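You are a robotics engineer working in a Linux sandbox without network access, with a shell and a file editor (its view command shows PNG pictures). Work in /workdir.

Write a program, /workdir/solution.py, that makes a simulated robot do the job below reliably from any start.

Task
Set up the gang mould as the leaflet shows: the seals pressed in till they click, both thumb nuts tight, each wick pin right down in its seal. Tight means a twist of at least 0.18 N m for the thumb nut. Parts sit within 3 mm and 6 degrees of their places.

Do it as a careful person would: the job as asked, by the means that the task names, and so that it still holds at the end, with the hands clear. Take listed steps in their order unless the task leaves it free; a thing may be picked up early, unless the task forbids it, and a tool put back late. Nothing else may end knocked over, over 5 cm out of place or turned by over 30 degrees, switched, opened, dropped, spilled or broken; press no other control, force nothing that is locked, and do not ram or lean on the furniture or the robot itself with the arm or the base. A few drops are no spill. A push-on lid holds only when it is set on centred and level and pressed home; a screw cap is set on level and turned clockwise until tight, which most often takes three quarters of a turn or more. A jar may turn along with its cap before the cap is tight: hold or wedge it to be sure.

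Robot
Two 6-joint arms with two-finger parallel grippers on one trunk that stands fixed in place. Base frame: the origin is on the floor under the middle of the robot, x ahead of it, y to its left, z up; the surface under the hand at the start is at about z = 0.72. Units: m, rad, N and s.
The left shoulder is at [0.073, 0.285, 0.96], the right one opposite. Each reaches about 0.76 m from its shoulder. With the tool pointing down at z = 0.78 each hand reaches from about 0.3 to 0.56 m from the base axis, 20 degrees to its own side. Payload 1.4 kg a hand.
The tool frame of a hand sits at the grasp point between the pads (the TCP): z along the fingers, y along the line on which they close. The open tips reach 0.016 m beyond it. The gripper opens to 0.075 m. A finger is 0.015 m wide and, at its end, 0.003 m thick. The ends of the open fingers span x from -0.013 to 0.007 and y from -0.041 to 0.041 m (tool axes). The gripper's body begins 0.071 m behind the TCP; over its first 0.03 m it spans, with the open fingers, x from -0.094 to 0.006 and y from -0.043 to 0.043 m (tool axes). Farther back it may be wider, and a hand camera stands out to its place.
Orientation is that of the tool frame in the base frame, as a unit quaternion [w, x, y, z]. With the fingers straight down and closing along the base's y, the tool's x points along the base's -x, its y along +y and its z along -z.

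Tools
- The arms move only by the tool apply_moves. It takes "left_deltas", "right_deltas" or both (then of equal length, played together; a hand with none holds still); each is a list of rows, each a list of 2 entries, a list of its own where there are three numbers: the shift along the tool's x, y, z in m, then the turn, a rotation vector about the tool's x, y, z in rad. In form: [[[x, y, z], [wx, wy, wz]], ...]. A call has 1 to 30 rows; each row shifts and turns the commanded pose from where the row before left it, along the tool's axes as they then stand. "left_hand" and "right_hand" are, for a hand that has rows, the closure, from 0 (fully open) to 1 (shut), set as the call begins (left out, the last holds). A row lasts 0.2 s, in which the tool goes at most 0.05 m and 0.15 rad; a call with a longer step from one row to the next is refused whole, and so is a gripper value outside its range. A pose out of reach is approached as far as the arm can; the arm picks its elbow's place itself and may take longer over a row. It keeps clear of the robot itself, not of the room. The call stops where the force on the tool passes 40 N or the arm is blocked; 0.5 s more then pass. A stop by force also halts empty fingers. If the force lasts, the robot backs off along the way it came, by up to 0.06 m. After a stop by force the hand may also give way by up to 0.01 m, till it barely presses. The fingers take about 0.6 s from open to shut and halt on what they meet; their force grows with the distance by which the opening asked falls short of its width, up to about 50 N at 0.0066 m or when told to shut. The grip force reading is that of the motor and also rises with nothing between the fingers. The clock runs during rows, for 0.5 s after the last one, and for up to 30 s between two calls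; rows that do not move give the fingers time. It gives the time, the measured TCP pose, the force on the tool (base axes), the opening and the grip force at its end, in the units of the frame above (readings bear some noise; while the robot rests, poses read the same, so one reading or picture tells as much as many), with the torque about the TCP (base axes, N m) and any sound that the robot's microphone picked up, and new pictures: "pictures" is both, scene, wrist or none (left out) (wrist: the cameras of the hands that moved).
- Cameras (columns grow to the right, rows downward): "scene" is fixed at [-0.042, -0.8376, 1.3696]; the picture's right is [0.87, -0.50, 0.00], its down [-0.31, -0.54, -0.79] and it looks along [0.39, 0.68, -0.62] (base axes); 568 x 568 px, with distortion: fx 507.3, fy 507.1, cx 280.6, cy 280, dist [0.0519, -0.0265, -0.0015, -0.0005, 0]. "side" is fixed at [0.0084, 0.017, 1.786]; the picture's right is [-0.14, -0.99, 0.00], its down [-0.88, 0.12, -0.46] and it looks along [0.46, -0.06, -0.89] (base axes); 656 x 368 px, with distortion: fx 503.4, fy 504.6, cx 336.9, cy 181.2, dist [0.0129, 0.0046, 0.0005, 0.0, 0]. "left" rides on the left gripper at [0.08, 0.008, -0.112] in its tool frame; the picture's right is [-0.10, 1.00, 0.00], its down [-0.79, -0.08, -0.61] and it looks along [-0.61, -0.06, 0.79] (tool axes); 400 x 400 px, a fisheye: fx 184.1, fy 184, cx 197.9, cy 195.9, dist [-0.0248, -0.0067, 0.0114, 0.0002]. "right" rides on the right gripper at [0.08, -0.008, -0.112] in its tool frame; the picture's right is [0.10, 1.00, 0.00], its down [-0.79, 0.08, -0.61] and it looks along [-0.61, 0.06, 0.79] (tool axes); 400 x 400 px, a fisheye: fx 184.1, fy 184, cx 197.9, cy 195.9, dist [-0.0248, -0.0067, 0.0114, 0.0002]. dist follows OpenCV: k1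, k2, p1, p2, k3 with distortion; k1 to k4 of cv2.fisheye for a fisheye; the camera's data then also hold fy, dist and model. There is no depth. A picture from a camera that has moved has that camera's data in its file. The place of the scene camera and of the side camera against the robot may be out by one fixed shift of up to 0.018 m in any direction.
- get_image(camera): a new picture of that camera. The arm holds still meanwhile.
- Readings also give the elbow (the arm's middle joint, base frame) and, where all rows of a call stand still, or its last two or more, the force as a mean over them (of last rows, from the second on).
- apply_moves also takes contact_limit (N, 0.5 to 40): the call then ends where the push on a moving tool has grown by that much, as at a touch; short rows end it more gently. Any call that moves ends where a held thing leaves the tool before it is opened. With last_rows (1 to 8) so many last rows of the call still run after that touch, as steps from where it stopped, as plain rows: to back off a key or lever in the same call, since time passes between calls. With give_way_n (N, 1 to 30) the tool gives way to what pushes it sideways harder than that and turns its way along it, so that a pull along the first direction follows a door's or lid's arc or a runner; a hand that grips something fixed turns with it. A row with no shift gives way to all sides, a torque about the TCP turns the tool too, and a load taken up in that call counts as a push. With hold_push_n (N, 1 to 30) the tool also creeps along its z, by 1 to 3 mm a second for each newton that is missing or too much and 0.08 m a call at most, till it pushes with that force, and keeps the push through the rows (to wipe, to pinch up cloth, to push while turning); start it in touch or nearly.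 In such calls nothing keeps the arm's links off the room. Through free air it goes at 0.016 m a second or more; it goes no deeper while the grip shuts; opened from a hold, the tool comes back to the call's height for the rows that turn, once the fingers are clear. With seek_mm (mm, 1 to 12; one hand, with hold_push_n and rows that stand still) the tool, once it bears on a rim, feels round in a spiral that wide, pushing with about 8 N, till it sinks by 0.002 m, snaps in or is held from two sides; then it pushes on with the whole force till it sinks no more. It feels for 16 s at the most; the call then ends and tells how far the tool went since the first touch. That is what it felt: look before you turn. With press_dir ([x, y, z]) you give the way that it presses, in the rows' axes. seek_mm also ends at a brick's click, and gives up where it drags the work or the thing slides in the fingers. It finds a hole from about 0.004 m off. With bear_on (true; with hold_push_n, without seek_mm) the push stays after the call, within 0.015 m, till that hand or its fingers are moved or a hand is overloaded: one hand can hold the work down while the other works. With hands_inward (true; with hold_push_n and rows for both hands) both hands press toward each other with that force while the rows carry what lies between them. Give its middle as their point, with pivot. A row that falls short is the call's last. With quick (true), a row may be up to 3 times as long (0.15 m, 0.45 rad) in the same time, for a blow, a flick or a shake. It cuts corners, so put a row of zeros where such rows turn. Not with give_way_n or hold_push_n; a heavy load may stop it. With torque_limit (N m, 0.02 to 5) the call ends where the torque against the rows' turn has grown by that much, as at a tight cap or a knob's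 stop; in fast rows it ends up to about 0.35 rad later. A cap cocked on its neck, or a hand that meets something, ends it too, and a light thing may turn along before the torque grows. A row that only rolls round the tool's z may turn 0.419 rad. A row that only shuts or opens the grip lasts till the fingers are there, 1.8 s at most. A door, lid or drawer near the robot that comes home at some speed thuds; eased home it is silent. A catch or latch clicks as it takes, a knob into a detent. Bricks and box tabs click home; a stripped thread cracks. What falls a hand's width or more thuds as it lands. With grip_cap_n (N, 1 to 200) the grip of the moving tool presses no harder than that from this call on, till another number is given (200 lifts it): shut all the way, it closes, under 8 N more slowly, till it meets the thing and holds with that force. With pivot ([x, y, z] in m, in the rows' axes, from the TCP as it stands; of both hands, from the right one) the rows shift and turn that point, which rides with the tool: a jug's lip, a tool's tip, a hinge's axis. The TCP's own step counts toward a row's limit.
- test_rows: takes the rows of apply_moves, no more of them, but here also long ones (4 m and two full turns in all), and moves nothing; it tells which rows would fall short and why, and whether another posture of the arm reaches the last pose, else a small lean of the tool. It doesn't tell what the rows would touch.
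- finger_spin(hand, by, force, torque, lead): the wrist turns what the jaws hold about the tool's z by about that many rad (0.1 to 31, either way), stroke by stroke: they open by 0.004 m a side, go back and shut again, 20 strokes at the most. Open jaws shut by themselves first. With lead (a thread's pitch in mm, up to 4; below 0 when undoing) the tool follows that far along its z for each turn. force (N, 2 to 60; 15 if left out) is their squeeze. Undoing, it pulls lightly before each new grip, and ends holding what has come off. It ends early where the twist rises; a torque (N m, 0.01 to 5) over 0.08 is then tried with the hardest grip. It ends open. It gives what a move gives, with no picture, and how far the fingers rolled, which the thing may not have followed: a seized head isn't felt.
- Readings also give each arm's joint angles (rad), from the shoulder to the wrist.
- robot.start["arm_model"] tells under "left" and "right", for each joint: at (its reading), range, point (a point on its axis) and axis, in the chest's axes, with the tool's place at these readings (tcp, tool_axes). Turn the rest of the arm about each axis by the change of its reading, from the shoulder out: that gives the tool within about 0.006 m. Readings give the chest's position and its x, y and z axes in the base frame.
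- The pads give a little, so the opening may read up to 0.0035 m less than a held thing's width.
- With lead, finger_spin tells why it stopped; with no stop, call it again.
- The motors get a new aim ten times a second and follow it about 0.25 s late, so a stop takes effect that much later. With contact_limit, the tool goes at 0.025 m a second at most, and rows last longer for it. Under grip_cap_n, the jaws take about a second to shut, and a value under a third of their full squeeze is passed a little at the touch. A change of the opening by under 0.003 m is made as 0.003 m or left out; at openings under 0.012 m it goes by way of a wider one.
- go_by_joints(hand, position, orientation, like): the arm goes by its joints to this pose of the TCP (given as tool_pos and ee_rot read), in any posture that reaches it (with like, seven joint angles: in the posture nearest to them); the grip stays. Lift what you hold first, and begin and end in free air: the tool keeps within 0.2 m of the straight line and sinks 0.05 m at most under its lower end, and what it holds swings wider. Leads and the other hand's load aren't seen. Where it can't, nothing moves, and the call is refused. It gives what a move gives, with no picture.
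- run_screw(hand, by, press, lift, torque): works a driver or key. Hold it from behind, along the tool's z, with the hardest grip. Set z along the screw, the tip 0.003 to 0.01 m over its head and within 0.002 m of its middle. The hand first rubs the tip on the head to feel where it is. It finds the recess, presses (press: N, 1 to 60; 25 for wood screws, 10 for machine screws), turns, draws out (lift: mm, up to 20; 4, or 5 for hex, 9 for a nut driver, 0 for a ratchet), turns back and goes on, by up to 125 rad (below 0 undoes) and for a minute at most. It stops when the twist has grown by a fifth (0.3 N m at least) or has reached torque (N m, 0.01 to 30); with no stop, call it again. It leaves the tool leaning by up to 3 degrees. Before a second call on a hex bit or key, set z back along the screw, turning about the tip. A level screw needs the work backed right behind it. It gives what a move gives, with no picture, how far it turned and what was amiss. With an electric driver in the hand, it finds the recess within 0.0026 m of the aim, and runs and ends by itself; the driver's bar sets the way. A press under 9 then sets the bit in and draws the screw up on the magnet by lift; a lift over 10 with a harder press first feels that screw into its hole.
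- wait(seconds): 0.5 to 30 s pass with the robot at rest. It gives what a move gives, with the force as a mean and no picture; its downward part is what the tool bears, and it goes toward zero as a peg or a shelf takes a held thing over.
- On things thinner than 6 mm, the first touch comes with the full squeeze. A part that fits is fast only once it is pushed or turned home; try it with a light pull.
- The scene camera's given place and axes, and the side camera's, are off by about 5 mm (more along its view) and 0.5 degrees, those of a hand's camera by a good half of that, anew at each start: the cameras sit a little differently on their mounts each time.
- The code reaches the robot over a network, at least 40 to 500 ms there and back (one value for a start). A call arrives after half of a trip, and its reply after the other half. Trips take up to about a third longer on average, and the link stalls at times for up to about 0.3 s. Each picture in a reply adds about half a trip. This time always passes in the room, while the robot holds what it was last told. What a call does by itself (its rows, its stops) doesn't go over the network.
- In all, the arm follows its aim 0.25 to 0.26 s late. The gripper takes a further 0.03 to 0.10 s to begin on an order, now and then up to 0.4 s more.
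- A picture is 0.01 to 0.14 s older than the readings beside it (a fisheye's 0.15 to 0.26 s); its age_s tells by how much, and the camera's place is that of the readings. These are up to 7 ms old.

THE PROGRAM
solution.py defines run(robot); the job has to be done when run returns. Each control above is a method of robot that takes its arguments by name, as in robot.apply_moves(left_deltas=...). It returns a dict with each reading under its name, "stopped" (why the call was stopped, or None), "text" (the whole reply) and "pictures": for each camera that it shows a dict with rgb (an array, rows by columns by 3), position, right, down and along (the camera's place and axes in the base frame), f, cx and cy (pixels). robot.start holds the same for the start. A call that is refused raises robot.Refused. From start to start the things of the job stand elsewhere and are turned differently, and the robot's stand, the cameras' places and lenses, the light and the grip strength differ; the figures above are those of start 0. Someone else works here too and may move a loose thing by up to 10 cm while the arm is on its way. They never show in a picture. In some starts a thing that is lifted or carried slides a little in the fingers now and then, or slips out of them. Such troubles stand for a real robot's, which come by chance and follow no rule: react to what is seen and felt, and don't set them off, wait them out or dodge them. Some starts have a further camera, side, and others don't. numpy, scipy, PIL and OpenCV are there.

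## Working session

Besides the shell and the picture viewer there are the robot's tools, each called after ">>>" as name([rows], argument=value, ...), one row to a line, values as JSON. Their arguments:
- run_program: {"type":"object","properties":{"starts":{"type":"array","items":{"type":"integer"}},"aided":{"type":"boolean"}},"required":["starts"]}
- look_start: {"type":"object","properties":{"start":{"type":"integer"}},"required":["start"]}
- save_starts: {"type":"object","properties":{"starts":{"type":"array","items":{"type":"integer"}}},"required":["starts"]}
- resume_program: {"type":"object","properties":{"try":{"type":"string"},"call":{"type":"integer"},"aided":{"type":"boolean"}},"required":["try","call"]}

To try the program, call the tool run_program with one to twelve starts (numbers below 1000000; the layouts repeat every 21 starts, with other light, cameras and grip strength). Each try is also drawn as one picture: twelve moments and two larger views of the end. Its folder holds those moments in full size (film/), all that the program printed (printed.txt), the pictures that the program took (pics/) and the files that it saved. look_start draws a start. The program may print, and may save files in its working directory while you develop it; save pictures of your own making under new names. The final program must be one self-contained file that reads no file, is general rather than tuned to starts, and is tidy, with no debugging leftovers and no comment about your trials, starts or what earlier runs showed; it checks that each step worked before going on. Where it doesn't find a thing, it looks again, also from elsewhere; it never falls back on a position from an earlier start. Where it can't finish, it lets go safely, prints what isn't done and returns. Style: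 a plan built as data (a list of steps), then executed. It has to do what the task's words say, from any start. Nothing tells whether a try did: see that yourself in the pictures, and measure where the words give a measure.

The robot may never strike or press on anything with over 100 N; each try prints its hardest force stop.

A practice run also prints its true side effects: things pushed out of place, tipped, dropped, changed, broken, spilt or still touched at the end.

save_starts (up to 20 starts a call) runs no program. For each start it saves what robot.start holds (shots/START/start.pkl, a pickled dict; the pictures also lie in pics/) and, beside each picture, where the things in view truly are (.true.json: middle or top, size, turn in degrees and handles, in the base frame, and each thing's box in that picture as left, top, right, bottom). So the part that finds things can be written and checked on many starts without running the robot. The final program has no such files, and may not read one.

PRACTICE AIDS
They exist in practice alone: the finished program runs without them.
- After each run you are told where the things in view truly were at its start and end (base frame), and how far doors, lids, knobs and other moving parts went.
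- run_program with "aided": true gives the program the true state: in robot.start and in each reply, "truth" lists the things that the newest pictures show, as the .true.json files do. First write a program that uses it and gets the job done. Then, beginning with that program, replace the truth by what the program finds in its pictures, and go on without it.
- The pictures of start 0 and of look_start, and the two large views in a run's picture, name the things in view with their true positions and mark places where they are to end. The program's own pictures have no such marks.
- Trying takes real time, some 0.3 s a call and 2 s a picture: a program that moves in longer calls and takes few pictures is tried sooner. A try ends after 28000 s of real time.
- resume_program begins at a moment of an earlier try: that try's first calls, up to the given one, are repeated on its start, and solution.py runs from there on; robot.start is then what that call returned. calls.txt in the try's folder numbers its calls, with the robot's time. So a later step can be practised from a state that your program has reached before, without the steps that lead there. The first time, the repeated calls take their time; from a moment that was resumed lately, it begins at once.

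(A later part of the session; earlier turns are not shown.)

```bash
cd /workdir && cat s/d_arm.py s/e_finding.py s/f_paths.py
```

```text
# ---------------------------------------------------------------- one arm

STILL = [[0, 0, 0], [0, 0, 0]]
FULL_OPENING = 0.075
BULK = hand_balls(FULL_OPENING)[-17:]
SLACK = np.array([0.008, 0.014, 0.014, 0.012, -0.01, 0.01])  # more than a joint's aim can move before the joint follows
SHAKE = 0.012 * (-0.7) ** np.arange(6)[:, None] * np.array([1, 1, -1, 1, 1, 1])
ERROR_MEAN = np.array([0] * 6 + [0.026, 0, 0.09] + [0, 0, -0.003] + [0, 0, -0.003, 0, 0, 0])
ERROR_SPREAD = np.array([0.06, 0.02, 0.02] + [0.06] * 3 + [0.015, 0.015, 0.04] + [0.03, 0.03, 0.005]
                        + [0.001, 0.001, 0.002] + [0.005] * 3)


class Arm:
    """Moves one arm, and keeps a model of where its hand truly is for given readings.

    `errors` holds the joints' offsets (6), their sag under the hand's weight (3), a shift of the whole
    arm (3) and of the hand on its wrist (6).
    """

    def __init__(self, robot, side):
        self.robot, self.side = robot, side
        self.reading = robot.start
        self.aim = self.command = self.q
        self.closure = 0.0
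        self.mount = CAMERA_MOUNT[side]
        self.errors = ERROR_MEAN
        self.sightings = []
        self.nearby = np.eye(4)
        self.part = self.hold = None
        self.weight = 0.0
        self.trails = []

    @property
    def q(self):
        w, x, y, z = self.reading[self.side + "_ee_rot"]
        T = shift(self.reading[self.side + "_tool_pos"])
        T[:3, :3] = Rotation.from_quat([x, y, z, w]).as_matrix()
        return inverse(self.side, T)

    @property
    def opening(self):
        return self.reading[self.side + "_gripper_width"]

    def joint_errors(self, q, errors):
        weight = -levers(self.side, q, carry(forward(self.side, q), [-0.044, 0, -0.12]))[..., 2, :]
        return errors[:6] + weight * np.r_[0, errors[6:9], 0, 0]

    def modelled_tool(self, q, errors):
        return shift(errors[9:12]) @ forward(self.side, q + self.joint_errors(q, errors)) @ rigid(errors[12:])

    def tool(self, q=None):
        """The true pose of the tool."""
        return self.nearby @ self.modelled_tool(self.q if q is None else q, self.errors)

    def camera(self, q=None):
        return self.tool(q) @ self.mount

    def joints_for(self, tool):
        """The readings at which the tool truly has these poses."""
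        q = inverse(self.side, inv(self.nearby @ shift(self.errors[9:12])) @ tool @ inv(rigid(self.errors[12:])))
        return q - self.joint_errors(q, self.errors)

    def room(self, q):
        """How far a posture is from the joints' limits and from the robot's trunk; negative if impossible."""
        room = np.array(joint_room(q))
        able = room > -0.1
        centres = carry(forward(self.side, q[able]), BULK[:, :3])
        room[able] = np.minimum(room[able], 0.02 + 8 * (TRUNK.distance(centres) - BULK[:, 3]).min(-1))
        return room

    def calibrate_mount(self, views):
        """Finds the camera's place on the hand from the outline of the fingers."""
        for view in views:
            view.pose = self.mount
        match = fit(views, [(finger_shape(views[0].opening), np.eye(4))], spread(0.003, 0.003, 0.005, 0.005),
                    (8, 6, 4, 3, 2, 1.5, 1, 1), frame=self.mount)
        self.mount = self.mount @ inv(match.pose) @ self.mount
        for view in views:
            view.pose = self.camera(view.q)
            view.mask_hand(self.mount)

    def calibrate(self):
        """Fits `errors` to the camera poses that were measured in pictures."""
        q, measured, noise = (np.array(column) for column in zip(*self.sightings))
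        play = np.diag(np.square([0.002, 0.0015, 0.0015, 0.003, 0.002, 0.002]))
        for _ in range(5):
            back = inv(self.modelled_tool(q, self.errors) @ self.mount)
            misfit = six_of(back @ measured)
            slope = np.stack([six_of(back @ self.modelled_tool(q, self.errors + 1e-5 * step) @ self.mount) / 1e-5
                              for step in np.eye(18)], -1)
            weight = inv(2 * noise + slope[..., :6] @ play @ np.swapaxes(slope[..., :6], 1, 2))
            size = np.einsum("ni,nij,nj->n", misfit, weight, misfit)
            weight /= (1 + size / max(12, 2 * np.median(size)))[:, None, None] ** 2
            pull = np.swapaxes(slope, 1, 2) @ weight
            self.errors = self.errors + np.linalg.solve(
                (pull @ slope).sum(0) + np.diag(ERROR_SPREAD ** -2),
                np.einsum("nij,nj->i", pull, misfit) - (self.errors - ERROR_MEAN) / ERROR_SPREAD ** 2)

    def call(self, control, **arguments):
        try:
            self.reading = control(**arguments)
        except self.robot.Refused as refusal:
            raise Trouble(f"the {self.side} arm refused: {refusal}") from None
        if self.part and "heard: snap" in self.reading["text"]:
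            self.part.clicked = True
        return self.reading

    def send(self, rows, **options):
        options.update({self.side + "_deltas": rows, self.side + "_hand": self.closure})
        return self.call(self.robot.apply_moves, **options)

    def steps(self, path):
        """The shifts and turns of the tool from each posture of a path to the next."""
        poses = forward(self.side, path)
        return six_of(inv(poses[:-1]) @ poses[1:])

    def play(self, aims, rest=0, **options):
        """Gives the motors one aim per row, raised by what the load would pull it down."""
        commands = self.pressing(np.vstack([aims] + [aims[-1]] * rest), TIP, self.weight * Z)
        stops = np.vstack([self.command, commands])
        steps = self.steps(stops) / (3 if options.get("quick") else 1)
        counts = np.maximum(norm(steps[:, :3]) / 0.048, norm(steps[:, 3:]) / 0.145).astype(int) + 1
        stops = np.vstack([stops[0]] + [np.linspace(a, b, n + 1)[1:] for a, b, n in zip(stops, stops[1:], counts)])
        rows = self.steps(stops).reshape(-1, 2, 3).tolist()
        for first in range(0, len(rows), 30):
            reply = self.send(rows[first:first + 30], **options)
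            halted = reply["stopped"] or next((key for key in reply if "as far as" in key), None)
            if halted:
                self.aim = self.command = self.q
                raise Trouble(f"the {self.side} arm stopped: {halted}")
        self.aim, self.command = np.array(aims[-1]), commands[-1]

    def glide(self, path, speed=0.2, rest=0):
        """Follows a path of joint angles from the present aim, with a soft start and stop."""
        path = np.vstack([self.aim, path])
        steps = self.steps(path)
        rows = np.r_[0, np.cumsum(np.maximum(norm(steps[:, :3]), 0.33 * norm(steps[:, 3:])) / (0.2 * speed) + 1e-9)]
        count = int(np.ceil(rows[-1])) + (2 if rows[-1] > 2 else 0)
        pace = np.minimum(np.minimum(np.arange(1, count + 1), np.arange(count, 0, -1)), 3)
        marks = np.cumsum(pace) / pace.sum() * rows[-1]
        self.play(np.stack([np.interp(marks, rows, joint) for joint in path.T], 1), rest)

    def anchor(self, q):
        """Goes to these joints by an absolute command, after which the aim is known exactly."""
        T = forward(self.side, q)
        x, y, z, w = Rotation.from_matrix(T[:3, :3]).as_quat().tolist()
        self.call(self.robot.go_by_joints, hand=self.side, position=place_of(T).tolist(), orientation=[w, x, y, z])
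        self.aim = self.command = np.array(q)

    def slide(self, tool, speed=0.08):
        """Takes the tool on a straight line to a true pose."""
        path = self.joints_for(line(self.tool(), tool))
        if (self.room(path) < -0.07).any():
            raise Trouble(f"the {self.side} hand cannot reach")
        self.glide(path + np.linspace(1, 0, len(path) + 1)[1:, None] * (self.aim - self.q), speed)

    def settle(self, tool, tolerance=1.3 * MM):
        """Shakes the friction out of the joints till the finger tips rest where that pose puts them."""
        goal, trails = self.joints_for(tool), []
        while len(trails) < 4 and norm((carry(self.tool(), TIP) - carry(tool, TIP)) * [1, 1, 0.7]) > tolerance:
            aim = goal + np.sum(trails, 0) / (len(trails) + 1)
            self.play(np.vstack([aim + SHAKE, aim]))
            trails.append(aim - self.q)
        note('   settle', len(trails), mm(carry(self.tool(), TIP) - carry(tool, TIP)))  #D

    @property
    def trail(self):
        """How far the joints have lately stayed behind their aim on the way down."""
        return np.mean(self.trails[-5:], 0) if self.trails else np.zeros(6)

    def come_down(self, tool, rise=0.014):
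        """Rises and comes down to a true pose with all joints sliding, so that they trail alike each time."""
        goal = self.joints_for(tool)
        above = self.joints_for(shift(rise * Z) @ tool) - goal
        sense = np.where([0, 1, 1, 1, 0, 0], np.sign(above), np.sign(SLACK))
        start = sense * np.maximum(abs(above), abs(SLACK))
        self.play(goal + self.trail + np.vstack([above, np.outer([1, 0.65, 0.35, 0.12, 0], start)]))
        self.trails.append(self.aim - self.q)

    def go_on_down(self, tool, speed=0.015):
        """Carries on straight down from where `come_down` ended."""
        self.glide(self.joints_for(line(self.tool(self.aim - self.trail), tool)) + self.trail, speed)

    def pressing(self, q, point, force):
        """The aim at which the arm, held at joints q, presses with that force at a point of the tool."""
        lever = levers(self.side, q, carry(forward(self.side, q), point))[..., :3, :]
        return q + (np.asarray(force)[..., None] * lever).sum(-2) / JOINT_STIFFNESS

    def press(self, q, point, force):
        """Presses down with that force, as straight as the soft joints allow."""
        lever = levers(self.side, q, carry(forward(self.side, q), point))[:3]
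        stiffest = np.linalg.solve(lever / JOINT_STIFFNESS @ lever.T, Z)
        for share in np.linspace(0, 1, 6):
            aim = self.pressing(q, point, -force * (share * stiffest / stiffest[2] + (1 - share) * Z))
            lag = six_of(inv(forward(self.side, q)) @ forward(self.side, aim))
            if norm(lag[:3]) < 0.088 and norm(lag[3:]) < 0.22:
                break
        note('   press', force, f2(share), mm(norm(lag[:3])), mm(norm(lag[3:])), f2(stiffest / stiffest[2]))  #D
        self.glide([aim], 0.1)

    def wiggle(self, q, point, down, sideways):
        """Presses down lightly while a sideways push goes round and round and the wrist turns to and fro."""
        rows = np.arange(14)
        swell = np.sin(np.linspace(0.3, np.pi, len(rows)))
        push, angles = sideways * swell, rows * 2 * np.pi / 5
        aims = self.pressing(q, point, np.c_[push * np.cos(angles), push * np.sin(angles), 0 * push - down])
        aims[:, 5] += 0.022 * swell * np.sin(rows * 2 * np.pi / 3.5)
        self.play(aims)

    def grip(self, force):
        self.closure = 1.0
        self.send([STILL] * 3, grip_cap_n=force)

    def open_to(self, opening):
        self.closure = float(np.clip(1 - opening / FULL_OPENING, 0, 1))

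    def snap(self):
        picture = self.send([STILL], pictures="wrist")["pictures"][self.side]
        return View(picture, self.side, self.q, self.opening)


# ---------------------------------------------------------------- finding things

CELL = 2 * MM
GRID = np.stack(np.meshgrid(np.arange(0.15, 0.85, CELL), np.arange(-0.68, 0.62, CELL), indexing="ij"), -1)


def top_view(view, z):
    """The picture laid onto a level plane, and which of its cells the picture shows."""
    pixels = view.project(np.concatenate([GRID, np.full(GRID.shape[:2] + (1,), z)], -1))
    return view.sample(pixels), view.shows(pixels)


def find_plate(views):
    """A first pose of the plate on its rest: the blue strip that most views agree on."""
    votes, seen = np.zeros(GRID.shape[:2], np.float32), np.ones(GRID.shape[:2], np.float32)
    for view in views:
        colours, shown = top_view(view, PLATE_REST + 0.008)
        votes += shown & (colours @ BLUISH > 15)
        seen += shown
    best = (0, None)
    for yaw in np.arange(-40, 41, 2) * DEG:
        offsets = np.stack(np.meshgrid(*[np.arange(-90, 91) * CELL] * 2, indexing="ij"), -1)
        local = offsets @ turn(2, yaw)[:2, :2]
        strip = np.exp(-(local[..., 0] / 0.03) ** 2) * (abs(local[..., 1]) < 0.165)
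        score = cv2.filter2D(votes / seen, -1, strip / strip.sum(), borderType=cv2.BORDER_CONSTANT)
        if score.max() > best[0]:
            best = score.max(), standing(*GRID.reshape(-1, 2)[score.argmax()], PLATE_REST, yaw)
    if best[0] < 0.1:
        raise Trouble("the plate is not in view")
    return best[1]


def find_base(views, plate):
    """The grey strip that lies beside the plate."""
    trials = plate @ standing(*np.array(list(product(np.arange(-0.1, 0.28, 0.005), np.arange(-0.1, 0.11, 0.02),
                                                     [TABLE - PLATE_REST], np.arange(-12, 13, 4) * DEG))).T)
    trials = trials[abs(carry(inv(plate), place_of(trials))[:, 0]) > 0.06]
    pose = trials[contrast(views, BASE, trials, 5 * MM, 40).argmax()]
    trials = pose @ standing(*np.array(list(product(np.arange(-4, 5, 2) * MM, np.arange(-60, 61, 3) * MM, [0],
                                                    np.arange(-3, 4) * DEG))).T)
    pose = trials[contrast(views, BASE, trials).argmax()]
    match = fit(views, [(BASE, pose)], spread(0.005, 1e-5, 1e-5, 0.02), (3, 2, 1.5, 1, 1))
    if match.support < 0.3:
        raise Trouble("the base is not in view")
    return match.pose


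def aim_roughly(view, shape, pose):
    """Turns a view's camera so that the shape lands on its image."""
    for reach, step, width in ((8, 1.0, 5 * MM), (1, 0.5, 3 * MM)):
        angles = np.arange(-reach, reach + 0.1, step) * DEG
        turns = rigid([[0, 0, 0, a, b, 0] for a, b in product(angles, angles)])
        best = contrast([view], shape, view.pose @ turns @ inv(view.pose) @ pose, width).argmax()
        view.pose = view.pose @ inv(turns[best])


def sight(view, landmarks, slack, scales, blockers=()):
    """Corrects a view's camera pose by the landmarks in it; `slack` is how far it may be out (m, rad)."""
    match = fit([view], landmarks, spread(slack[0], slack[0], slack[1], slack[1]), scales, view.pose, blockers)
    if match.support < 0.4 or match.count * match.support < 40:
        return None
    view.pose = view.pose @ inv(match.pose) @ view.pose
    return match


def calibrate(arm, views, landmarks, rough):
    """Calibrates an arm by views of landmarks, and gives the views their true poses."""
    arm.sightings = []
    for view in views:
        view.pose = arm.camera(view.q)
        if rough:
            aim_roughly(view, *landmarks[0])
        match = sight(view, landmarks, (0.01, 0.04), (6, 5, 4, 3, 2, 1.5, 1) if rough else (3, 2, 1.5, 1, 1))
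        if match:
            arm.sightings.append((view.q, view.pose, match.covariance))
    if len(arm.sightings) < 3:
        raise Trouble(f"the {arm.side} camera does not show the mould well enough")
    arm.calibrate()
    for view in views:
        view.pose = arm.camera(view.q)
        sight(view, landmarks, (0.001, 0.002), (2, 1.5, 1), ())


def find_leaflet(views, base):
    """The white card that leans behind the base."""
    pose = base
    for xs, ys, yaws, reach in ((np.arange(50, 240, 8), np.arange(-150, 151, 15), np.arange(-15, 16, 3), 8 * MM),
                                (np.arange(-8, 9, 2), np.arange(-15, 16, 3), np.arange(-2, 3), 3 * MM)):
        trials = pose @ standing(*np.array(list(product(xs * MM, ys * MM, [0], yaws * DEG))).T)
        pose = trials[contrast(views, LEAFLET, trials @ LEAFLET_LEAN, reach, 40).argmax()]
    return pose @ LEAFLET_LEAN


def redness(r, g, b):
    return (r - g - 0.45) / 0.3


def greenness(r, g, b):
    return (g - np.maximum(r, b) - 0.02) / 0.1


def blueness(r, g, b):
    return (b - r - 0.1) / 0.3


def brassiness(r, g, b):
    return (g - b - 0.3) / 0.6


def darkness(r, g, b):
    return 5.0 - np.maximum(np.maximum(r, g), b)


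def share_of(colour, pixels):
    """How far RGB values have one of the colours above, from 0 to 1."""
    return np.clip(colour(*np.moveaxis(np.log(np.maximum(pixels, 0) + 8), -1, 0)), 0, 1)


def ring_mean(image, radii):
    cells = int(radii[1] / CELL) + 1
    distance = norm(np.stack(np.meshgrid(*[np.arange(-cells, cells + 1) * CELL] * 2), -1))
    ring = ((distance >= radii[0]) & (distance < radii[1])).astype(np.float32)
    return cv2.filter2D(image.astype(np.float32), -1, ring / ring.sum(), borderType=cv2.BORDER_CONSTANT)


def spot_map(views, colour, z, inner, outer):
    """For each cell, how clearly the views show a round spot of a colour at that height."""
    total, weight = 0, 0.15
    for view in views:
        picture, shown = top_view(view, z)
        marked = share_of(colour, picture) * shown
        seen_in, seen_out = ring_mean(shown, inner), ring_mean(shown, outer)
        trust = (seen_in > 0.8) * (seen_out > 0.6) / (1 + (norm(GRID - view.eye[:2]) / (view.eye[2] - z)) ** 2)
        spot = ring_mean(marked, inner) / (seen_in + 1e-6) - 1.3 * ring_mean(marked, outer) / (seen_out + 1e-6)
        total, weight = total + trust * spot, weight + trust
    return total / weight


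def spot_share(view, pose, colour, z, inner, _):
    """How much of the spot on a part at that pose has its colour in a view."""
    points = np.vstack([rim(radius, z, PLAIN)[:, :3] for radius in np.linspace(inner[0] + MM, inner[1], 4)])
    pixels = view.project(carry(pose, points))
    shown = view.shows(pixels)
    return share_of(colour, view.sample(pixels[None])[0])[shown].sum() / (shown.sum() + 1)


def best_spots(scores, count, floor):
    scores, spots = scores.copy(), []
    while len(spots) < count and scores.max() > floor:
        spots.append(GRID.reshape(-1, 2)[scores.argmax()])
        scores[norm(GRID - spots[-1]) < 0.033] = 0
    return spots


def find_rack(scores):
    """The place where four pin heads stand in a row."""
    best = (0, None)
    for yaw in np.arange(-30, 31) * DEG:
        holes = carry(turn(2, yaw), RACK_HOLES[:, None] * Y)[:, :2] / CELL
        row = np.min([cv2.warpAffine(scores, np.array([[1, 0, -j], [0, 1, -i]]), scores.shape[::-1]) for i, j in holes], 0)
        if row.max() > best[0]:
            best = row.max(), standing(*GRID.reshape(-1, 2)[row.argmax()], TABLE, yaw)
    if best[0] < 0.2:
        raise Trouble("the pins are not in view")
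    return best[1]


# ---------------------------------------------------------------- keeping clear of things


def load_balls(shape, in_hand):
    """Balls that fill a held thing, in the tool's frame."""
    balls = []
    for _, y, hx, hy, radius, z0, z1 in shape.solids:
        size = min(max(radius, hx), max((z1 - z0) / 2, 0.004))
        ring = [(np.cos(a), np.sin(a)) for a in np.arange(8) * np.pi / 4] if radius > size else [(0, 0)]
        spots = [(u * (radius - size), y + v * (radius - size)) for u, v in ring] if radius else \
            product((size - hx, hx - size), np.linspace(size - hy, hy - size, 20))
        heights = np.linspace(z0 + size, z1 - size, int((z1 - z0) / max(size, 0.01) + 0.7) or 1)
        balls += [[*carry(in_hand, [*spot, z]), size] for spot in spots for z in heights]
    return np.array(balls)


def clearance(tools, balls, things):
    """The least gap between balls that ride on each tool pose and the table or the (shape, pose) pairs."""
    centres = carry(np.nan_to_num(tools), balls[:, :3])
    gaps = np.minimum((centres[..., 2] - TABLE - balls[:, 3]).min(-1) + 0.004, 0.05)
    for shape, pose in things:
        local = carry(inv(pose), centres)
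        reach = abs(shape.solids[:, :2]) + shape.solids[:, 2:4] + shape.solids[:, 4:5]
        near = (abs(local[..., :2]) < reach.max(0) + balls[:, 3:] + 0.05).all(-1)
        gap = np.full(near.shape, 0.05)
        gap[near] = shape.distance(local[near])
        gaps = np.minimum(gaps, np.where(near, gap - balls[:, 3], 0.05).min(-1))
    return gaps


def line(start, end, count=12):
    """Tool poses on the straight way between two poses."""
    part = np.linspace(0, 1, count + 1)[1:, None]
    poses = start @ rigid(part * six_of(inv(start) @ end) * [0, 0, 0, 1, 1, 1])
    poses[:, :3, 3] = place_of(start) + part * (place_of(end) - place_of(start))
    return poses


def find_way(arm, goal, balls, things):
    """Joint angles of a short way from the arm's aim to the goal that keeps clear of the things.

    Ways grow out from both ends, first upward and then at random, till two of them can be joined.
    """
    def gaps(path):
        return clearance(arm.tool(path), balls, things)

    def length(path):
        return norm(np.diff(place_of(forward(arm.side, path)), axis=0)).sum() + 0.15 * abs(np.diff(path, axis=0)).max(1).sum()

    def leg(a, b):
        return np.linspace(a, b, int(length(np.array([a, b])) / 0.008) + 2)

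    def clear(path, care):
        near_ends = [0.7 * max(gap, 0.0) - 0.002 * (gap < 0.002) + 0.25 * care * norm(place_of(forward(arm.side, path) - pose))
                     for gap, pose in zip(end_gaps, end_poses)]
        return (arm.room(path).min() >= least_room
                and (gaps(path) >= np.minimum(np.minimum(*near_ends), 0.015 * care) + min(end_gaps.min(), 0)).all())

    def upward(q):
        pose = forward(arm.side, q)
        inward = (SHOULDER[arm.side] - place_of(pose)) * [1, 1, 0]
        for up, back in list(product((0, 0.025, 0.05, 0.08, 0.12, 0.17), (0, 0.1, 0.25, 0.4)))[1:]:
            stop = inverse(arm.side, shift(up * Z + back * inward) @ pose)
            yield stop if arm.room(stop) > 0.02 else inverse(arm.side, shift(back * inward) @ pose) - [0, 2 * up, 0, 0, 0, 0]

    def random_stop(q):
        six = dice.normal(size=6) * [1, 1, 1, 4, 4, 4] * dice.uniform(0.01, 0.05)
        return inverse(arm.side, shift(0.01 * Z) @ forward(arm.side, q) @ rigid(six))

    ends = np.array([arm.aim, goal])
    end_poses, end_gaps, least_room = forward(arm.side, ends), gaps(ends), min(0.01, arm.room(ends).min()) - 1e-6
    if clear(leg(*ends), 1):
        return leg(*ends)
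    dice, trees = np.random.default_rng(0), [[end[None]] for end in ends]
    for stage, care in enumerate(np.r_[np.linspace(1, 0.35, 5), [0.35] * 5]):
        for tree in trees:
            ways = [tree[int(len(tree) * dice.random() ** 2)] for _ in range(40)]
            stops = [(way, random_stop(way[-1])) for way in ways] if stage else product(tree[:1], upward(tree[0][-1]))
            tree += [np.vstack([way, leg(way[-1], stop)]) for way, stop in stops
                     if arm.room(stop) > 0.01 and clear(leg(way[-1], stop), care)]
            tips = np.array([way[-1] for way in tree])
            tree[:] = [tree[i] for i in np.argsort(-gaps(tips) - 0.2 * arm.tool(tips)[:, 2, 3])]
        pairs = product(*[tree[:10] if stage else tree for tree in trees])
        for first, last in sorted(pairs, key=lambda pair: length(np.vstack([pair[0], pair[1][::-1]]))):
            middle = leg(first[-1], last[-1])
            if clear(middle[::4], care) and clear(middle, care):
                note('way', stage) if stage else None  #D
                return np.vstack([first, middle, last[::-1]])
    raise Trouble(f"there is no free way for the {arm.side} hand")
```

```bash
cd /workdir && cat s/g_bench.py s/h_handling.py
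```

```text
# ---------------------------------------------------------------- the bench and what stands on it


BACK_OFF = 0.04
HAND = Shape([block(0.1, 0.05, -0.25, 0.02)])
PITCHES = np.arange(-25, 66, 5) * DEG
YAWS = np.arange(-140, 141, 10) * DEG


def grips(height, yaws=(0,), places=(0,)):
    """Poses in the tool's frame of a part that is gripped at that height, for each lean of the hand."""
    return inv([shift([0, y, height]) @ leaning(yaw, pitch) @ shift(-TIP)
                for yaw, y, pitch in product(yaws, places, PITCHES)])


@dataclass(eq=False)
class Kind:
    """A kind of part: how it is found, gripped and seated."""
    name: str
    count: int
    shape: Shape
    spot: tuple  # colour, height, and the radii of the spot and of its surround
    holds: np.ndarray
    width: float  # across the fingers
    squeeze: float
    seat: float  # height of its foot in the mould
    entry: float  # length of the straight way down into its seat
    exit: float = 0.012  # length of the straight way up from where it waits
    foot: float = 0.0  # height of its foot while it waits
    weight: float = 0.1
    yaws: tuple = tuple(YAWS)  # turns about its axis that leave it the same
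    squashes: tuple = (1.0,)  # shares of its width that may be left in the grip


@dataclass(eq=False)
class Part:
    kind: Kind
    pose: np.ndarray
    home: np.ndarray = None  # where it was taken from
    seat: np.ndarray = None  # where it has been brought
    clicked: bool = False
    seated: bool = False

    @property
    def body(self):
        return self.kind.shape, self.pose


SEALS = Kind("seal", 4, SEAL, (redness, 0.013, (0, 0.014), (0.024, 0.034)), grips(0.015),
             width=0.031, squeeze=16, seat=0.012, entry=0.004, squashes=(1.0, 0.95, 0.9, 0.85))
TUBES = Kind("tube", 4, TUBE, (darkness, 0.104, (0, 0.013), (0.018, 0.026)), grips(0.085),
             width=0.038, squeeze=200, seat=0.02, entry=0.0105, weight=1.3)
PLATES = Kind("plate", 1, PLATE, (blueness, 0.008, (0, 0.025), ()), grips(0, (-90 * DEG, 90 * DEG), (-0.027, 0, 0.027)),
              width=0.056, squeeze=200, seat=0.096, entry=0.0375, foot=PLATE_REST - TABLE, weight=2.7, yaws=(0.0,))
NUTS = Kind("nut", 2, NUT, (brassiness, 0.015, (0.004, 0.013), (0.021, 0.03)), grips(0.012),
            width=0.029, squeeze=25, seat=0.104, entry=0.0295, weight=0.7)
CAPS = Kind("cap", 4, CAP, (greenness, 0.013, (0.01, 0.022), (0.03, 0.04)), grips(0.0075),
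            width=0.046, squeeze=20, seat=0.1165, entry=0.0075, squashes=(1.0, 0.97, 0.94))
PINS = Kind("pin", 4, PIN, (darkness, 0.141, (0, 0.006), (0.012, 0.02)), grips(0.1315),
            width=0.012, squeeze=200, seat=0.015, entry=0.1205, exit=0.05, foot=0.004)
KINDS = (PLATES, PINS, TUBES, SEALS, CAPS, NUTS)

PARK = (0.27, 0.36, 0.98, 0, 0)  # x, y, z, yaw and pitch (degrees) of the left hand; the right is its mirror image
LOOKOUTS = np.array([(0.36, 0.32, 0.95, 0, -5), (0.48, 0.36, 0.96, 10, 20), (0.46, 0.26, 0.95, -45, 15),
                     (0.42, 0.10, 0.94, -80, 10), (0.38, -0.04, 0.94, -45, 18), (0.33, 0.04, 0.94, -25, -3),
                     (0.47, 0.07, 0.94, -10, 22), (0.40, 0.14, 0.95, 25, 10)])
DETOURS = np.array([(0, 0, 0, 0, 0), (-0.01, 0.02, 0.01, 10, 3), (-0.02, 0, 0.02, -10, 6)])


def posture(arm, x, y, z, yaw, pitch):
    s = np.sign(SHOULDER[arm.side][1])
    return inverse(arm.side, shift([x, s * y, z]) @ leaning(s * yaw * DEG, pitch * DEG))


class Bench:
    """Both arms, and where everything is as far as the pictures tell."""

    def __init__(self, robot):
        self.robot = robot
        self.arms = [Arm(robot, side) for side in SHOULDER]
        self.base = self.leaflet = self.rack = self.rest = None
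        self.parts = []
        self.searches = 0

    def lookouts(self):
        """The places to look from, a little different for each search."""
        self.searches += 1
        return LOOKOUTS + DETOURS[(self.searches - 1) % len(DETOURS)]

    def survey(self):
        """Calibrates both arms and finds everything on the table."""
        views, lookouts = {}, self.lookouts()
        for arm in self.arms:
            arm.errors = ERROR_MEAN
            arm.anchor(posture(arm, *PARK))
        for arm in self.arms:
            views[arm] = []
            for lookout in lookouts:
                arm.glide([posture(arm, *lookout)])
                views[arm].append(arm.snap())
            arm.glide([posture(arm, *PARK)])
            arm.calibrate_mount(views[arm])
        everything = sum(views.values(), [])
        self.rest = find_plate(everything)
        for rough, arm in product((True, False), self.arms):
            calibrate(arm, views[arm], [(PLATE, self.rest)], rough)
        self.base = find_base(everything, self.rest)
        for arm in self.arms:
            calibrate(arm, views[arm], [(PLATE, self.rest), (BASE, self.base)], False)
        self.leaflet = find_leaflet(everything, self.base)
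        self.rack = find_rack(self.spots(everything, PINS))
        self.parts = [Part(PLATES, self.rest)]
        for y in RACK_HOLES:
            self.parts.append(Part(PINS, self.match(everything, PINS, self.rack @ shift([0, y, PINS.foot])).pose))
        self.find_loose(everything)
        if any(map(self.missing, KINDS)):
            self.look_again()

    def match(self, views, kind, pose, rise=1e-5, scales=(3, 2, 1.5, 1), blockers=()):
        """Fits a part that stands upright near a pose; `rise` is how far its height may be out."""
        shape = RACKED_PIN if kind is PINS else kind.shape
        slack = spread(0.004, rise, 1e-5, 0.015 if kind is PLATES else 1e-5)
        return fit(views, [(shape, pose)], slack, scales, blockers=blockers)

    def missing(self, kind):
        return kind.count - sum(part.kind is kind for part in self.parts)

    def find_loose(self, views):
        """Finds the parts that are missing, and anew those that stand free on the table."""
        held = [arm.part for arm in self.arms]
        for kind in KINDS:
            self.parts = [part for part in self.parts
                          if part.kind is not kind or kind.foot or part.seat is not None or part in held]
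            missing, found = self.missing(kind), []
            if not missing:
                continue
            guesses = [find_plate(views)] if kind is PLATES else [
                standing(*xy, TABLE + kind.foot) for xy in best_spots(self.spots(views, kind), missing + 2, 0.15)]
            for guess in guesses:
                match = self.match(views, kind, guess, blockers=[part.body for part in self.parts])
                note('  found', kind.name, mm(place_of(guess)[:2]), mm(place_of(match.pose)[:2]), match.count, f2(match.support))  #D
                taken = [(BASE, self.base)] + [part.body for part in self.parts + found if part not in held]
                if match.support > 0.3 and clearance(match.pose, np.array([[0, 0, 0.01, 0]]), taken) > 0.008:
                    found.append(Part(kind, match.pose))
            self.parts += found[:missing]

    def look_again(self):
        """Finds the loose parts once more, with every hand that is free."""
        views, lookouts = [], self.lookouts()
        for arm in self.arms:
            if not arm.part:
                self.park(self.other(arm))
                for lookout in lookouts:
                    with suppress(Trouble):
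                        self.travel(arm, arm.tool(posture(arm, *lookout)))
                        arm.open_to(FULL_OPENING)
                        views.append(self.look(arm))
        self.find_loose(views)

    def spots(self, views, kind):
        colour, height, inner, outer = kind.spot
        scores = spot_map(views, colour, TABLE + height, inner, outer).astype(np.float32)
        local = carry(inv(self.base), np.concatenate([GRID, 0 * GRID[..., :1]], -1))
        return scores * ((abs(local[..., 0] - 0.035) < 0.29) & (abs(local[..., 1] - 0.02) < 0.6))

    def other(self, arm):
        return next(a for a in self.arms if a is not arm)

    def fixtures(self):
        return [(BASE, self.base), (LEAFLET, self.leaflet), (RACK, self.rack), (REST, self.rest)]

    def obstacles(self, but=None):
        return self.fixtures() + [part.body for part in self.parts if part is not but]

    def loose(self, kind):
        return [part for part in self.parts if part.kind is kind and part.seat is None]

    def seat(self, kind, y):
        return self.base @ shift([0, y, kind.seat])

    def brought_to(self, seat):
        return next((part for part in self.parts if part.seat is not None and np.allclose(part.seat, seat)), None)

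    def landmarks(self):
        return [(BASE, self.base)] + [part.body for part in self.parts
                                      if part.pose is self.rest or part.seated and part.kind in (PLATES, TUBES, CAPS)]

    def look(self, arm):
        """A picture whose camera pose is pinned to the mould, if enough of the mould shows."""
        view = arm.snap()
        view.mask_hand(arm.mount)
        view.pose = arm.camera()
        if arm.part:
            arm.part.pose = arm.tool() @ arm.hold
        before = view.pose  #D
        match = sight(view, self.landmarks(), (0.002, 0.006), (3, 2, 1.5, 1, 1), [part.body for part in self.parts])
        note('   look', len(LOG) - 1, match and (match.count, f2(match.support), mm(carry(view.pose @ inv(before), place_of(arm.tool())) - place_of(arm.tool()))))  #D
        if match:
            arm.sightings.append((view.q, view.pose, match.covariance))
            arm.calibrate()
            arm.nearby = np.eye(4)
            arm.nearby = view.pose @ inv(arm.camera())
        keep_view((len(LOG) - 1, {**view.__dict__, 'rgb': cv2.imencode('.png', view.rgb)[1], 'clear': cv2.imencode('.png', view.clear)[1]}, arm.mount, [(p.kind.name, p.pose) for p in self.parts], self.base))  #D
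        return view

    def travel(self, arm, tool):
        """Takes the hand, and what it holds, by a free way to a pose."""
        step = six_of(inv(arm.tool()) @ tool)
        if norm(step[:3]) > 0.1 or norm(step[3:]) > 0.3:
            arm.nearby = np.eye(4)
        if arm.room(arm.joints_for(tool)) < -0.07:
            raise Trouble(f"the {arm.side} hand cannot reach")
        balls = hand_balls(max(arm.opening, FULL_OPENING * (1 - arm.closure)))
        if arm.part:
            balls = np.vstack([balls, load_balls(arm.part.kind.shape, arm.hold)])
        things = self.obstacles(arm.part) + [(HAND, self.other(arm).tool())]
        arm.glide(find_way(arm, arm.joints_for(tool), balls, things))

    def park(self, arm):
        arm.nearby = np.eye(4)
        if abs(arm.aim - posture(arm, *PARK)).max() > 0.1:
            self.travel(arm, arm.tool(posture(arm, *PARK)))

    def rate(self, arm, holds, poses, rise, opening, things):
        """The cost of having a part at each of the poses, for each way of holding it; infinite if impossible."""
        tools = poses[None] @ inv(holds)[:, None]
        stops = np.stack([tools, shift(rise / 2 * Z) @ tools, shift(rise * Z) @ tools, tools @ shift(-BACK_OFF * Z)], 2)
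        q = arm.joints_for(stops)
        room = arm.room(q).min(-1)
        costs = np.full(room.shape, np.inf)
        able = room > 0.02
        if able.any():
            balls = hand_balls(opening)
            fingers, bulk = (clearance(stops[able], b, things).min(-1) for b in np.split(balls, [-17]))
            pitch, backward = np.arccos(-tools[able][:, 2, 2]), np.maximum(tools[able][:, 2, 0], 0)
            costs[able] = np.where((fingers > 0) & (bulk > 0), 0, np.inf) + (
                np.exp(-fingers / 0.003) + 2 * np.exp(-bulk / 0.006) + 2 * np.exp(-room[able] / 0.08)
                + 1.5 * pitch ** 2 + 5 * backward + 0.08 * q[able][:, 0, 5] ** 2)
        return costs


# ---------------------------------------------------------------- taking and placing

HOVER = 0.006
SLIDES = [(down * MM, sideways * MM, tilt) for tilt, sideways, down in product((0, -0.1, 0.1), (0, -4, 4), (0, 4, 8, -4))]
NUDGES = [MM * max(k - 1, 0) ** 0.5 * 0.7 * np.array([np.cos(2.4 * k), np.sin(2.4 * k), 0]) for k in range(16)]


@dataclass
class Move:
    """One way to carry a part: by which arm, in which hold, turned how at the start, and to which pose."""
    cost: float
    arm: Arm
    part: Part
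    hold: np.ndarray
    yaw: float
    goal: np.ndarray
    final: bool


class Handler(Bench):
    """Takes parts up and brings them to their places."""

    def taking(self, arm, kind, pose, things):
        """The cost of taking a standing part up, or of setting it down, for each hold and turn."""
        return self.rate(arm, kind.holds, pose @ turn(2, kind.yaws), kind.exit, kind.width + 0.016, things)

    def best_move(self, parts, goals):
        """The best way to bring one of the parts to one of the goals: (pose, costs by arm, further cost, final)."""
        kind, moves = parts[0].kind, []
        for arm, part in product(self.arms, parts):
            first = self.taking(arm, kind, part.pose, self.obstacles(part))
            for pose, costs, further, final in goals:
                total = first.min(1) + costs[arm].min(1)
                k = total.argmin()
                moves.append(Move(total[k] + further, arm, part, kind.holds[k], kind.yaws[first[k].argmin()],
                                  pose @ turn(2, kind.yaws[costs[arm][k].argmin()]), final))
        return min(moves, key=lambda move: move.cost)

    def stopovers(self, kind, seating):
        """Goals on the table from which a hand can bring a part on to its seat."""
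        goals = []
        for spot in self.free_spots():
            costs = {arm: self.taking(arm, kind, spot, self.obstacles() + [(MOULD, self.base)]) for arm in self.arms}
            onward = min((costs[arm].min(1) + seating[arm].min(1)).min() for arm in self.arms)
            goals.append((spot, costs, onward + 0.5, False))
        return goals

    def seating(self, kind, seat, part=None):
        """For each arm, the cost of seating a part for each hold and turn."""
        return {arm: self.rate(arm, kind.holds, seat @ turn(2, kind.yaws), kind.entry + 4 * HOVER, kind.width + 0.008,
                               self.obstacles(part)) for arm in self.arms}

    def choose(self, kind, seat):
        """The best move that brings a part of this kind to the seat, or to where the other hand can take it."""
        astray = self.brought_to(seat)
        parts = [astray] if astray else self.loose(kind)
        if not parts:
            raise Trouble(f"no {kind.name} is in sight")
        seating = self.seating(kind, seat, astray)
        goals = [(seat, seating, 0, True)]
        move = self.best_move(parts, goals)
        if move.cost > 2.2 and not kind.foot and not astray:
            move = self.best_move(parts, goals + self.stopovers(kind, seating))
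        if move.cost == np.inf:
            raise OutOfReach(f"no hand can bring a {kind.name} to its place")
        return move

    def bring_out(self):
        """Moves the parts that the growing mould would hide from the hands to free places."""
        def cost(part, things):
            return min(self.taking(arm, part.kind, part.pose, things).min() for arm in self.arms)

        lasting = self.fixtures() + [pin.body for pin in self.loose(PINS)]
        for part in self.loose(TUBES) + self.loose(NUTS) + self.loose(CAPS):
            later = cost(part, lasting + [(MOULD, self.base)])
            if later > 1.2 and later > cost(part, lasting) + 0.4:
                move = self.best_move([part], self.stopovers(part.kind, self.seating(part.kind, self.seat(part.kind, 0))))
                note('out', part.kind.name, f2([later, move.cost]), mm(place_of(part.pose)), mm(place_of(move.goal)))  #D
                if move.cost < np.inf:
                    self.pick(move.arm, part, move.hold, move.yaw)
                    self.set_down(move.arm, move.goal)

    def free_spots(self):
        """A few places on the table, within both hands' reach, with nothing near them."""
        cells = np.array(list(product(np.arange(0.28, 0.47, 0.015), np.arange(-0.3, 0.3, 0.015), [TABLE])))
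        gaps = np.min([shape.distance(carry(inv(pose), cells + 0.01 * Z)) for shape, pose in self.obstacles()], 0)
        scores = np.minimum(gaps, 0.07) - 0.1 * abs(cells[:, 1]) - 0.1 * abs(cells[:, 0] - 0.36)
        scores[(gaps < 0.04) | (cells[:, 0] < self.base[0, 3] - 0.22)] = -1
        spots = []
        while len(spots) < 5 and scores.max() > -1:
            spots.append(cells[scores.argmax()])
            scores[norm(cells - spots[-1]) < 0.06] = -1
        return [shift(spot) for spot in spots]

    def others(self, part):
        return [(RACK, self.rack)] * (part.kind is not PINS) + [other.body for other in self.parts if other is not part]

    def locate(self, part, view):
        """Measures a standing part in a close view."""
        rise = 0.0012 if part.kind is PINS or part.seated else 0.003
        match = self.match([view], part.kind, part.pose, rise, (6, 4, 3, 2, 1.5, 1), self.others(part))
        note('   locate', part.kind.name, match.count, f2(match.support), mm(place_of(match.pose) - place_of(part.pose)))  #D
        if match.support < 0.42:
            self.lose(part)
            raise Trouble(f"the {part.kind.name} is not where it was")
        part.pose = match.pose

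    def lose(self, part):
        """Forgets where a part is. One that had been brought to a seat will be looked for there first."""
        if part.seat is None:
            self.parts.remove(part)
        else:
            part.pose, part.seated = part.seat, False

    def measure_hold(self, arm, with_point=False):
        """Measures how the part lies between the fingers; returns the view.

        A pin's lean shows only with its point over bare table; None is returned till it is known well.
        """
        view, part = self.look(arm), arm.part
        frame, up = arm.tool() @ shift(TIP), arm.hold[:3, 2]
        slack = np.diag(np.square([0.0015, 0.0005, 0.0015, 0.008, 0.025, 0.008]))
        if part.kind is PINS:
            slack = np.diag(np.square([0.0004, 0.0005, 0.0004, 0.008, 1e-4, 0.008]))
            slack[:3, :3] += np.outer(up, up) * 0.002 ** 2
        slides = rigid([[*(sideways * np.cross(Y, up) - down * up), 0, tilt, 0]
                        for down, sideways, tilt in (SLIDES[:4] if part.kind is PINS else SLIDES)])
        bodies = [(part.kind.shape, arm.tool() @ np.diag([1, share, 1, 1]) @ arm.hold) for share in part.kind.squashes]
        match = best_fit(view, bodies, slack, frame, self.others(part), slides)
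        note('   hold', match.count, f2(match.support), mm(six_of(inv(frame) @ match.pose)), mm(arm.opening), 'tip', mm(carry(inv(arm.hold), TIP)))  #D
        if match.support < 0.3 and part.kind is not PINS:
            raise Trouble(f"the {part.kind.name} is not seen in the hand")
        match.covariance[4, 4] += 0.05 ** 2
        correction = pull_to_rod_end(view, match, match.pose @ shift(-TIP) @ arm.hold) if with_point else 0
        if correction < np.inf:
            arm.hold = shift(TIP) @ inv(frame) @ match.pose @ shift(-TIP) @ arm.hold
            part.pose = arm.tool() @ arm.hold
        return view if correction < 0.008 else None

    def take_hold(self, arm, kind, tool):
        """Shuts the fingers on a part; tells whether they have it by the right width.

        A seal is first held lightly, so that the finger tips can slide down onto its flange.
        """
        for rise in (0, 0.003):
            arm.settle(shift(rise * Z) @ tool)
            arm.grip(4 if kind is SEALS else kind.squeeze)
            note('   gripped', mm(arm.opening), arm.reading[arm.side + '_grasp_force'])  #D
            if arm.opening < kind.width + 0.0015:
                break
            arm.open_to(kind.width + 0.016)
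            arm.send([STILL] * 2)
        if not -0.006 < arm.opening - kind.width < 0.0015:
            return False
        if kind is SEALS:
            arm.press(arm.q, TIP, 10)
            arm.grip(kind.squeeze)
            arm.glide([arm.q])
        return True

    def lift(self, arm):
        """Takes the held part straight up from where it waited, or out of its seat."""
        part, rise = arm.part, arm.part.kind.exit
        if part.seat is not None:
            rise = part.seat[2, 3] + part.kind.entry + 2 * HOVER - (arm.tool() @ arm.hold)[2, 3]
        arm.slide(shift(max(rise, 0) * Z) @ arm.tool())

    def pick(self, arm, part, hold, yaw):
        """Takes a part up."""
        kind = part.kind

        def grasp():
            return part.pose @ turn(2, yaw) @ inv(hold)

        self.park(self.other(arm))
        arm.open_to(kind.width + (0.02 if part.seat is None else 0.012))
        self.travel(arm, grasp() @ shift(-BACK_OFF * Z))
        for _ in range(2):
            self.locate(part, self.look(arm))
            arm.slide(grasp())
        if not self.take_hold(arm, kind, grasp()):
            self.lose(part)
            raise Trouble(f"the fingers missed the {kind.name}")
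        arm.part, arm.hold = part, hold @ shift(six_of(inv(arm.tool() @ hold) @ part.pose @ turn(2, yaw))[:3])
        arm.hold[1, 3], arm.weight = hold[1, 3], kind.weight
        part.clicked = False
        if part.seat is None:
            part.home = part.pose @ turn(2, yaw)
        self.lift(arm)
        self.measure_hold(arm)

    def hover(self, arm, mouth):
        """Brings the held part over the mouth of its seat, and takes a picture there."""
        self.travel(arm, shift(4 * HOVER * Z) @ mouth @ inv(arm.hold))
        arm.trails = []
        arm.come_down(shift(2 * HOVER * Z) @ mouth @ inv(arm.hold))
        return self.measure_hold(arm)

    def offset(self, arm, pose):
        """Where the held part's foot is, seen from a place."""
        return place_of(arm.tool() @ arm.hold - pose)

    def peck(self, arm, mouth, depth):
        """Comes down over a mouth till the held part is true to it, then goes that far below it."""
        for _ in range(4):
            arm.come_down(shift(HOVER * Z) @ mouth @ inv(arm.hold))
            miss = self.offset(arm, shift(HOVER * Z) @ mouth)
            note('   over', mm(miss), mm(six_of(inv(mouth) @ arm.tool() @ arm.hold)[3:]))  #D
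            if norm(miss * [1, 1, 0.3]) < 0.0013:
                break
        if miss[2] > 0.006:
            raise Trouble(f"something is in the way of the {arm.part.kind.name}")
        arm.go_on_down(shift(-depth * Z) @ mouth @ inv(arm.hold))

    def is_down(self, arm, pose, height, aside=0.006):
        """Whether the held part's foot is below that height over a place, and not beside it."""
        offset = self.offset(arm, pose)
        note('   at', mm(offset), mm((arm.tool() @ arm.hold)[:2, 2]), arm.reading[arm.side + '_wrist_force'], mm(arm.opening), 'need', mm(height))  #D
        return offset[2] < height and norm(offset[:2]) < aside

    def entries(self, arm, mouth, bite):
        """Tries the held part on the mouth of its seat, ever farther from the middle; yields when it sinks that deep."""
        self.hover(arm, mouth)
        for number, nudge in enumerate(NUDGES, 1):
            self.peck(arm, shift(nudge) @ mouth, 0.004)
            sunk = shift(nudge + (self.offset(arm, mouth)[2] - 0.002) * Z) @ mouth
            arm.wiggle(arm.joints_for(sunk @ inv(arm.hold)), place_of(arm.hold), 2.2, 1.2)
            entered = self.is_down(arm, mouth, -bite)
            if entered:
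                yield
                arm.glide([arm.q])
            if entered or number % 3 == 0:
                arm.come_down(shift(2 * HOVER * Z) @ mouth @ inv(arm.hold))
                self.measure_hold(arm)
        raise Trouble(f"the {arm.part.kind.name} does not go into its place")

    def enter(self, arm, mouth, bite):
        next(self.entries(arm, mouth, bite))

    def let_go(self, arm):
        """Opens the fingers as wide as the things nearby allow, and backs the hand off."""
        part, arm.weight = arm.part, 0.0
        arm.glide([arm.q])
        part.pose = arm.tool() @ arm.hold
        way = arm.tool() @ shift(np.linspace(0, -BACK_OFF, 5)[:, None] * Z)
        margins = np.arange(0.02, 0.004, -0.003)
        gaps = [clearance(way, hand_balls(part.kind.width + margin)[:-17], self.obstacles(part)).min() for margin in margins]
        margin = margins[(np.minimum(gaps, margins / 2) + 0.1 * margins).argmax()]
        note('   let go', mm(margin), mm(gaps))  #D
        arm.open_to(part.kind.width + margin)
        arm.part = None
        arm.send([STILL] * 2)
        arm.slide(way[-1])

    def set_down(self, arm, goal):
        """Stands the held part on the table or on its rest."""
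        part = arm.part
        self.travel(arm, shift(0.012 * Z) @ goal @ inv(arm.hold))
        with suppress(Trouble):
            self.measure_hold(arm)
        arm.slide(goal @ inv(arm.hold), 0.04)
        arm.press(arm.joints_for(goal @ inv(arm.hold)), place_of(arm.hold), 1.5 + arm.weight)
        self.let_go(arm)
        part.pose = standing(*place_of(part.pose)[:2], TABLE + part.kind.foot, yaw_of(goal) * (part.kind is PLATES))

    def fetch(self, kind, seat):
        """Gets a part of this kind into a hand that can seat it; returns that arm and the pose to give the part."""
        for arm in self.arms:
            if arm.part:
                poses = seat @ turn(2, kind.yaws)
                costs = self.rate(arm, arm.hold[None], poses, kind.entry + HOVER, kind.width + 0.005, self.obstacles(arm.part))
                return arm, poses[costs.argmin()]
        for _ in range(3):
            move = self.choose(kind, seat)
            note('move', kind.name, move.arm.side, f2([move.cost, np.arccos(-move.hold[2, 2]) / DEG, move.yaw / DEG, yaw_of(move.goal) / DEG]), mm(place_of(move.part.pose)), move.final or mm(place_of(move.goal)))  #D
            self.pick(move.arm, move.part, move.hold, move.yaw)
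            if move.final:
                return move.arm, move.goal
            self.set_down(move.arm, move.goal)
        raise Trouble(f"no hand can bring a {kind.name} to its place")
```

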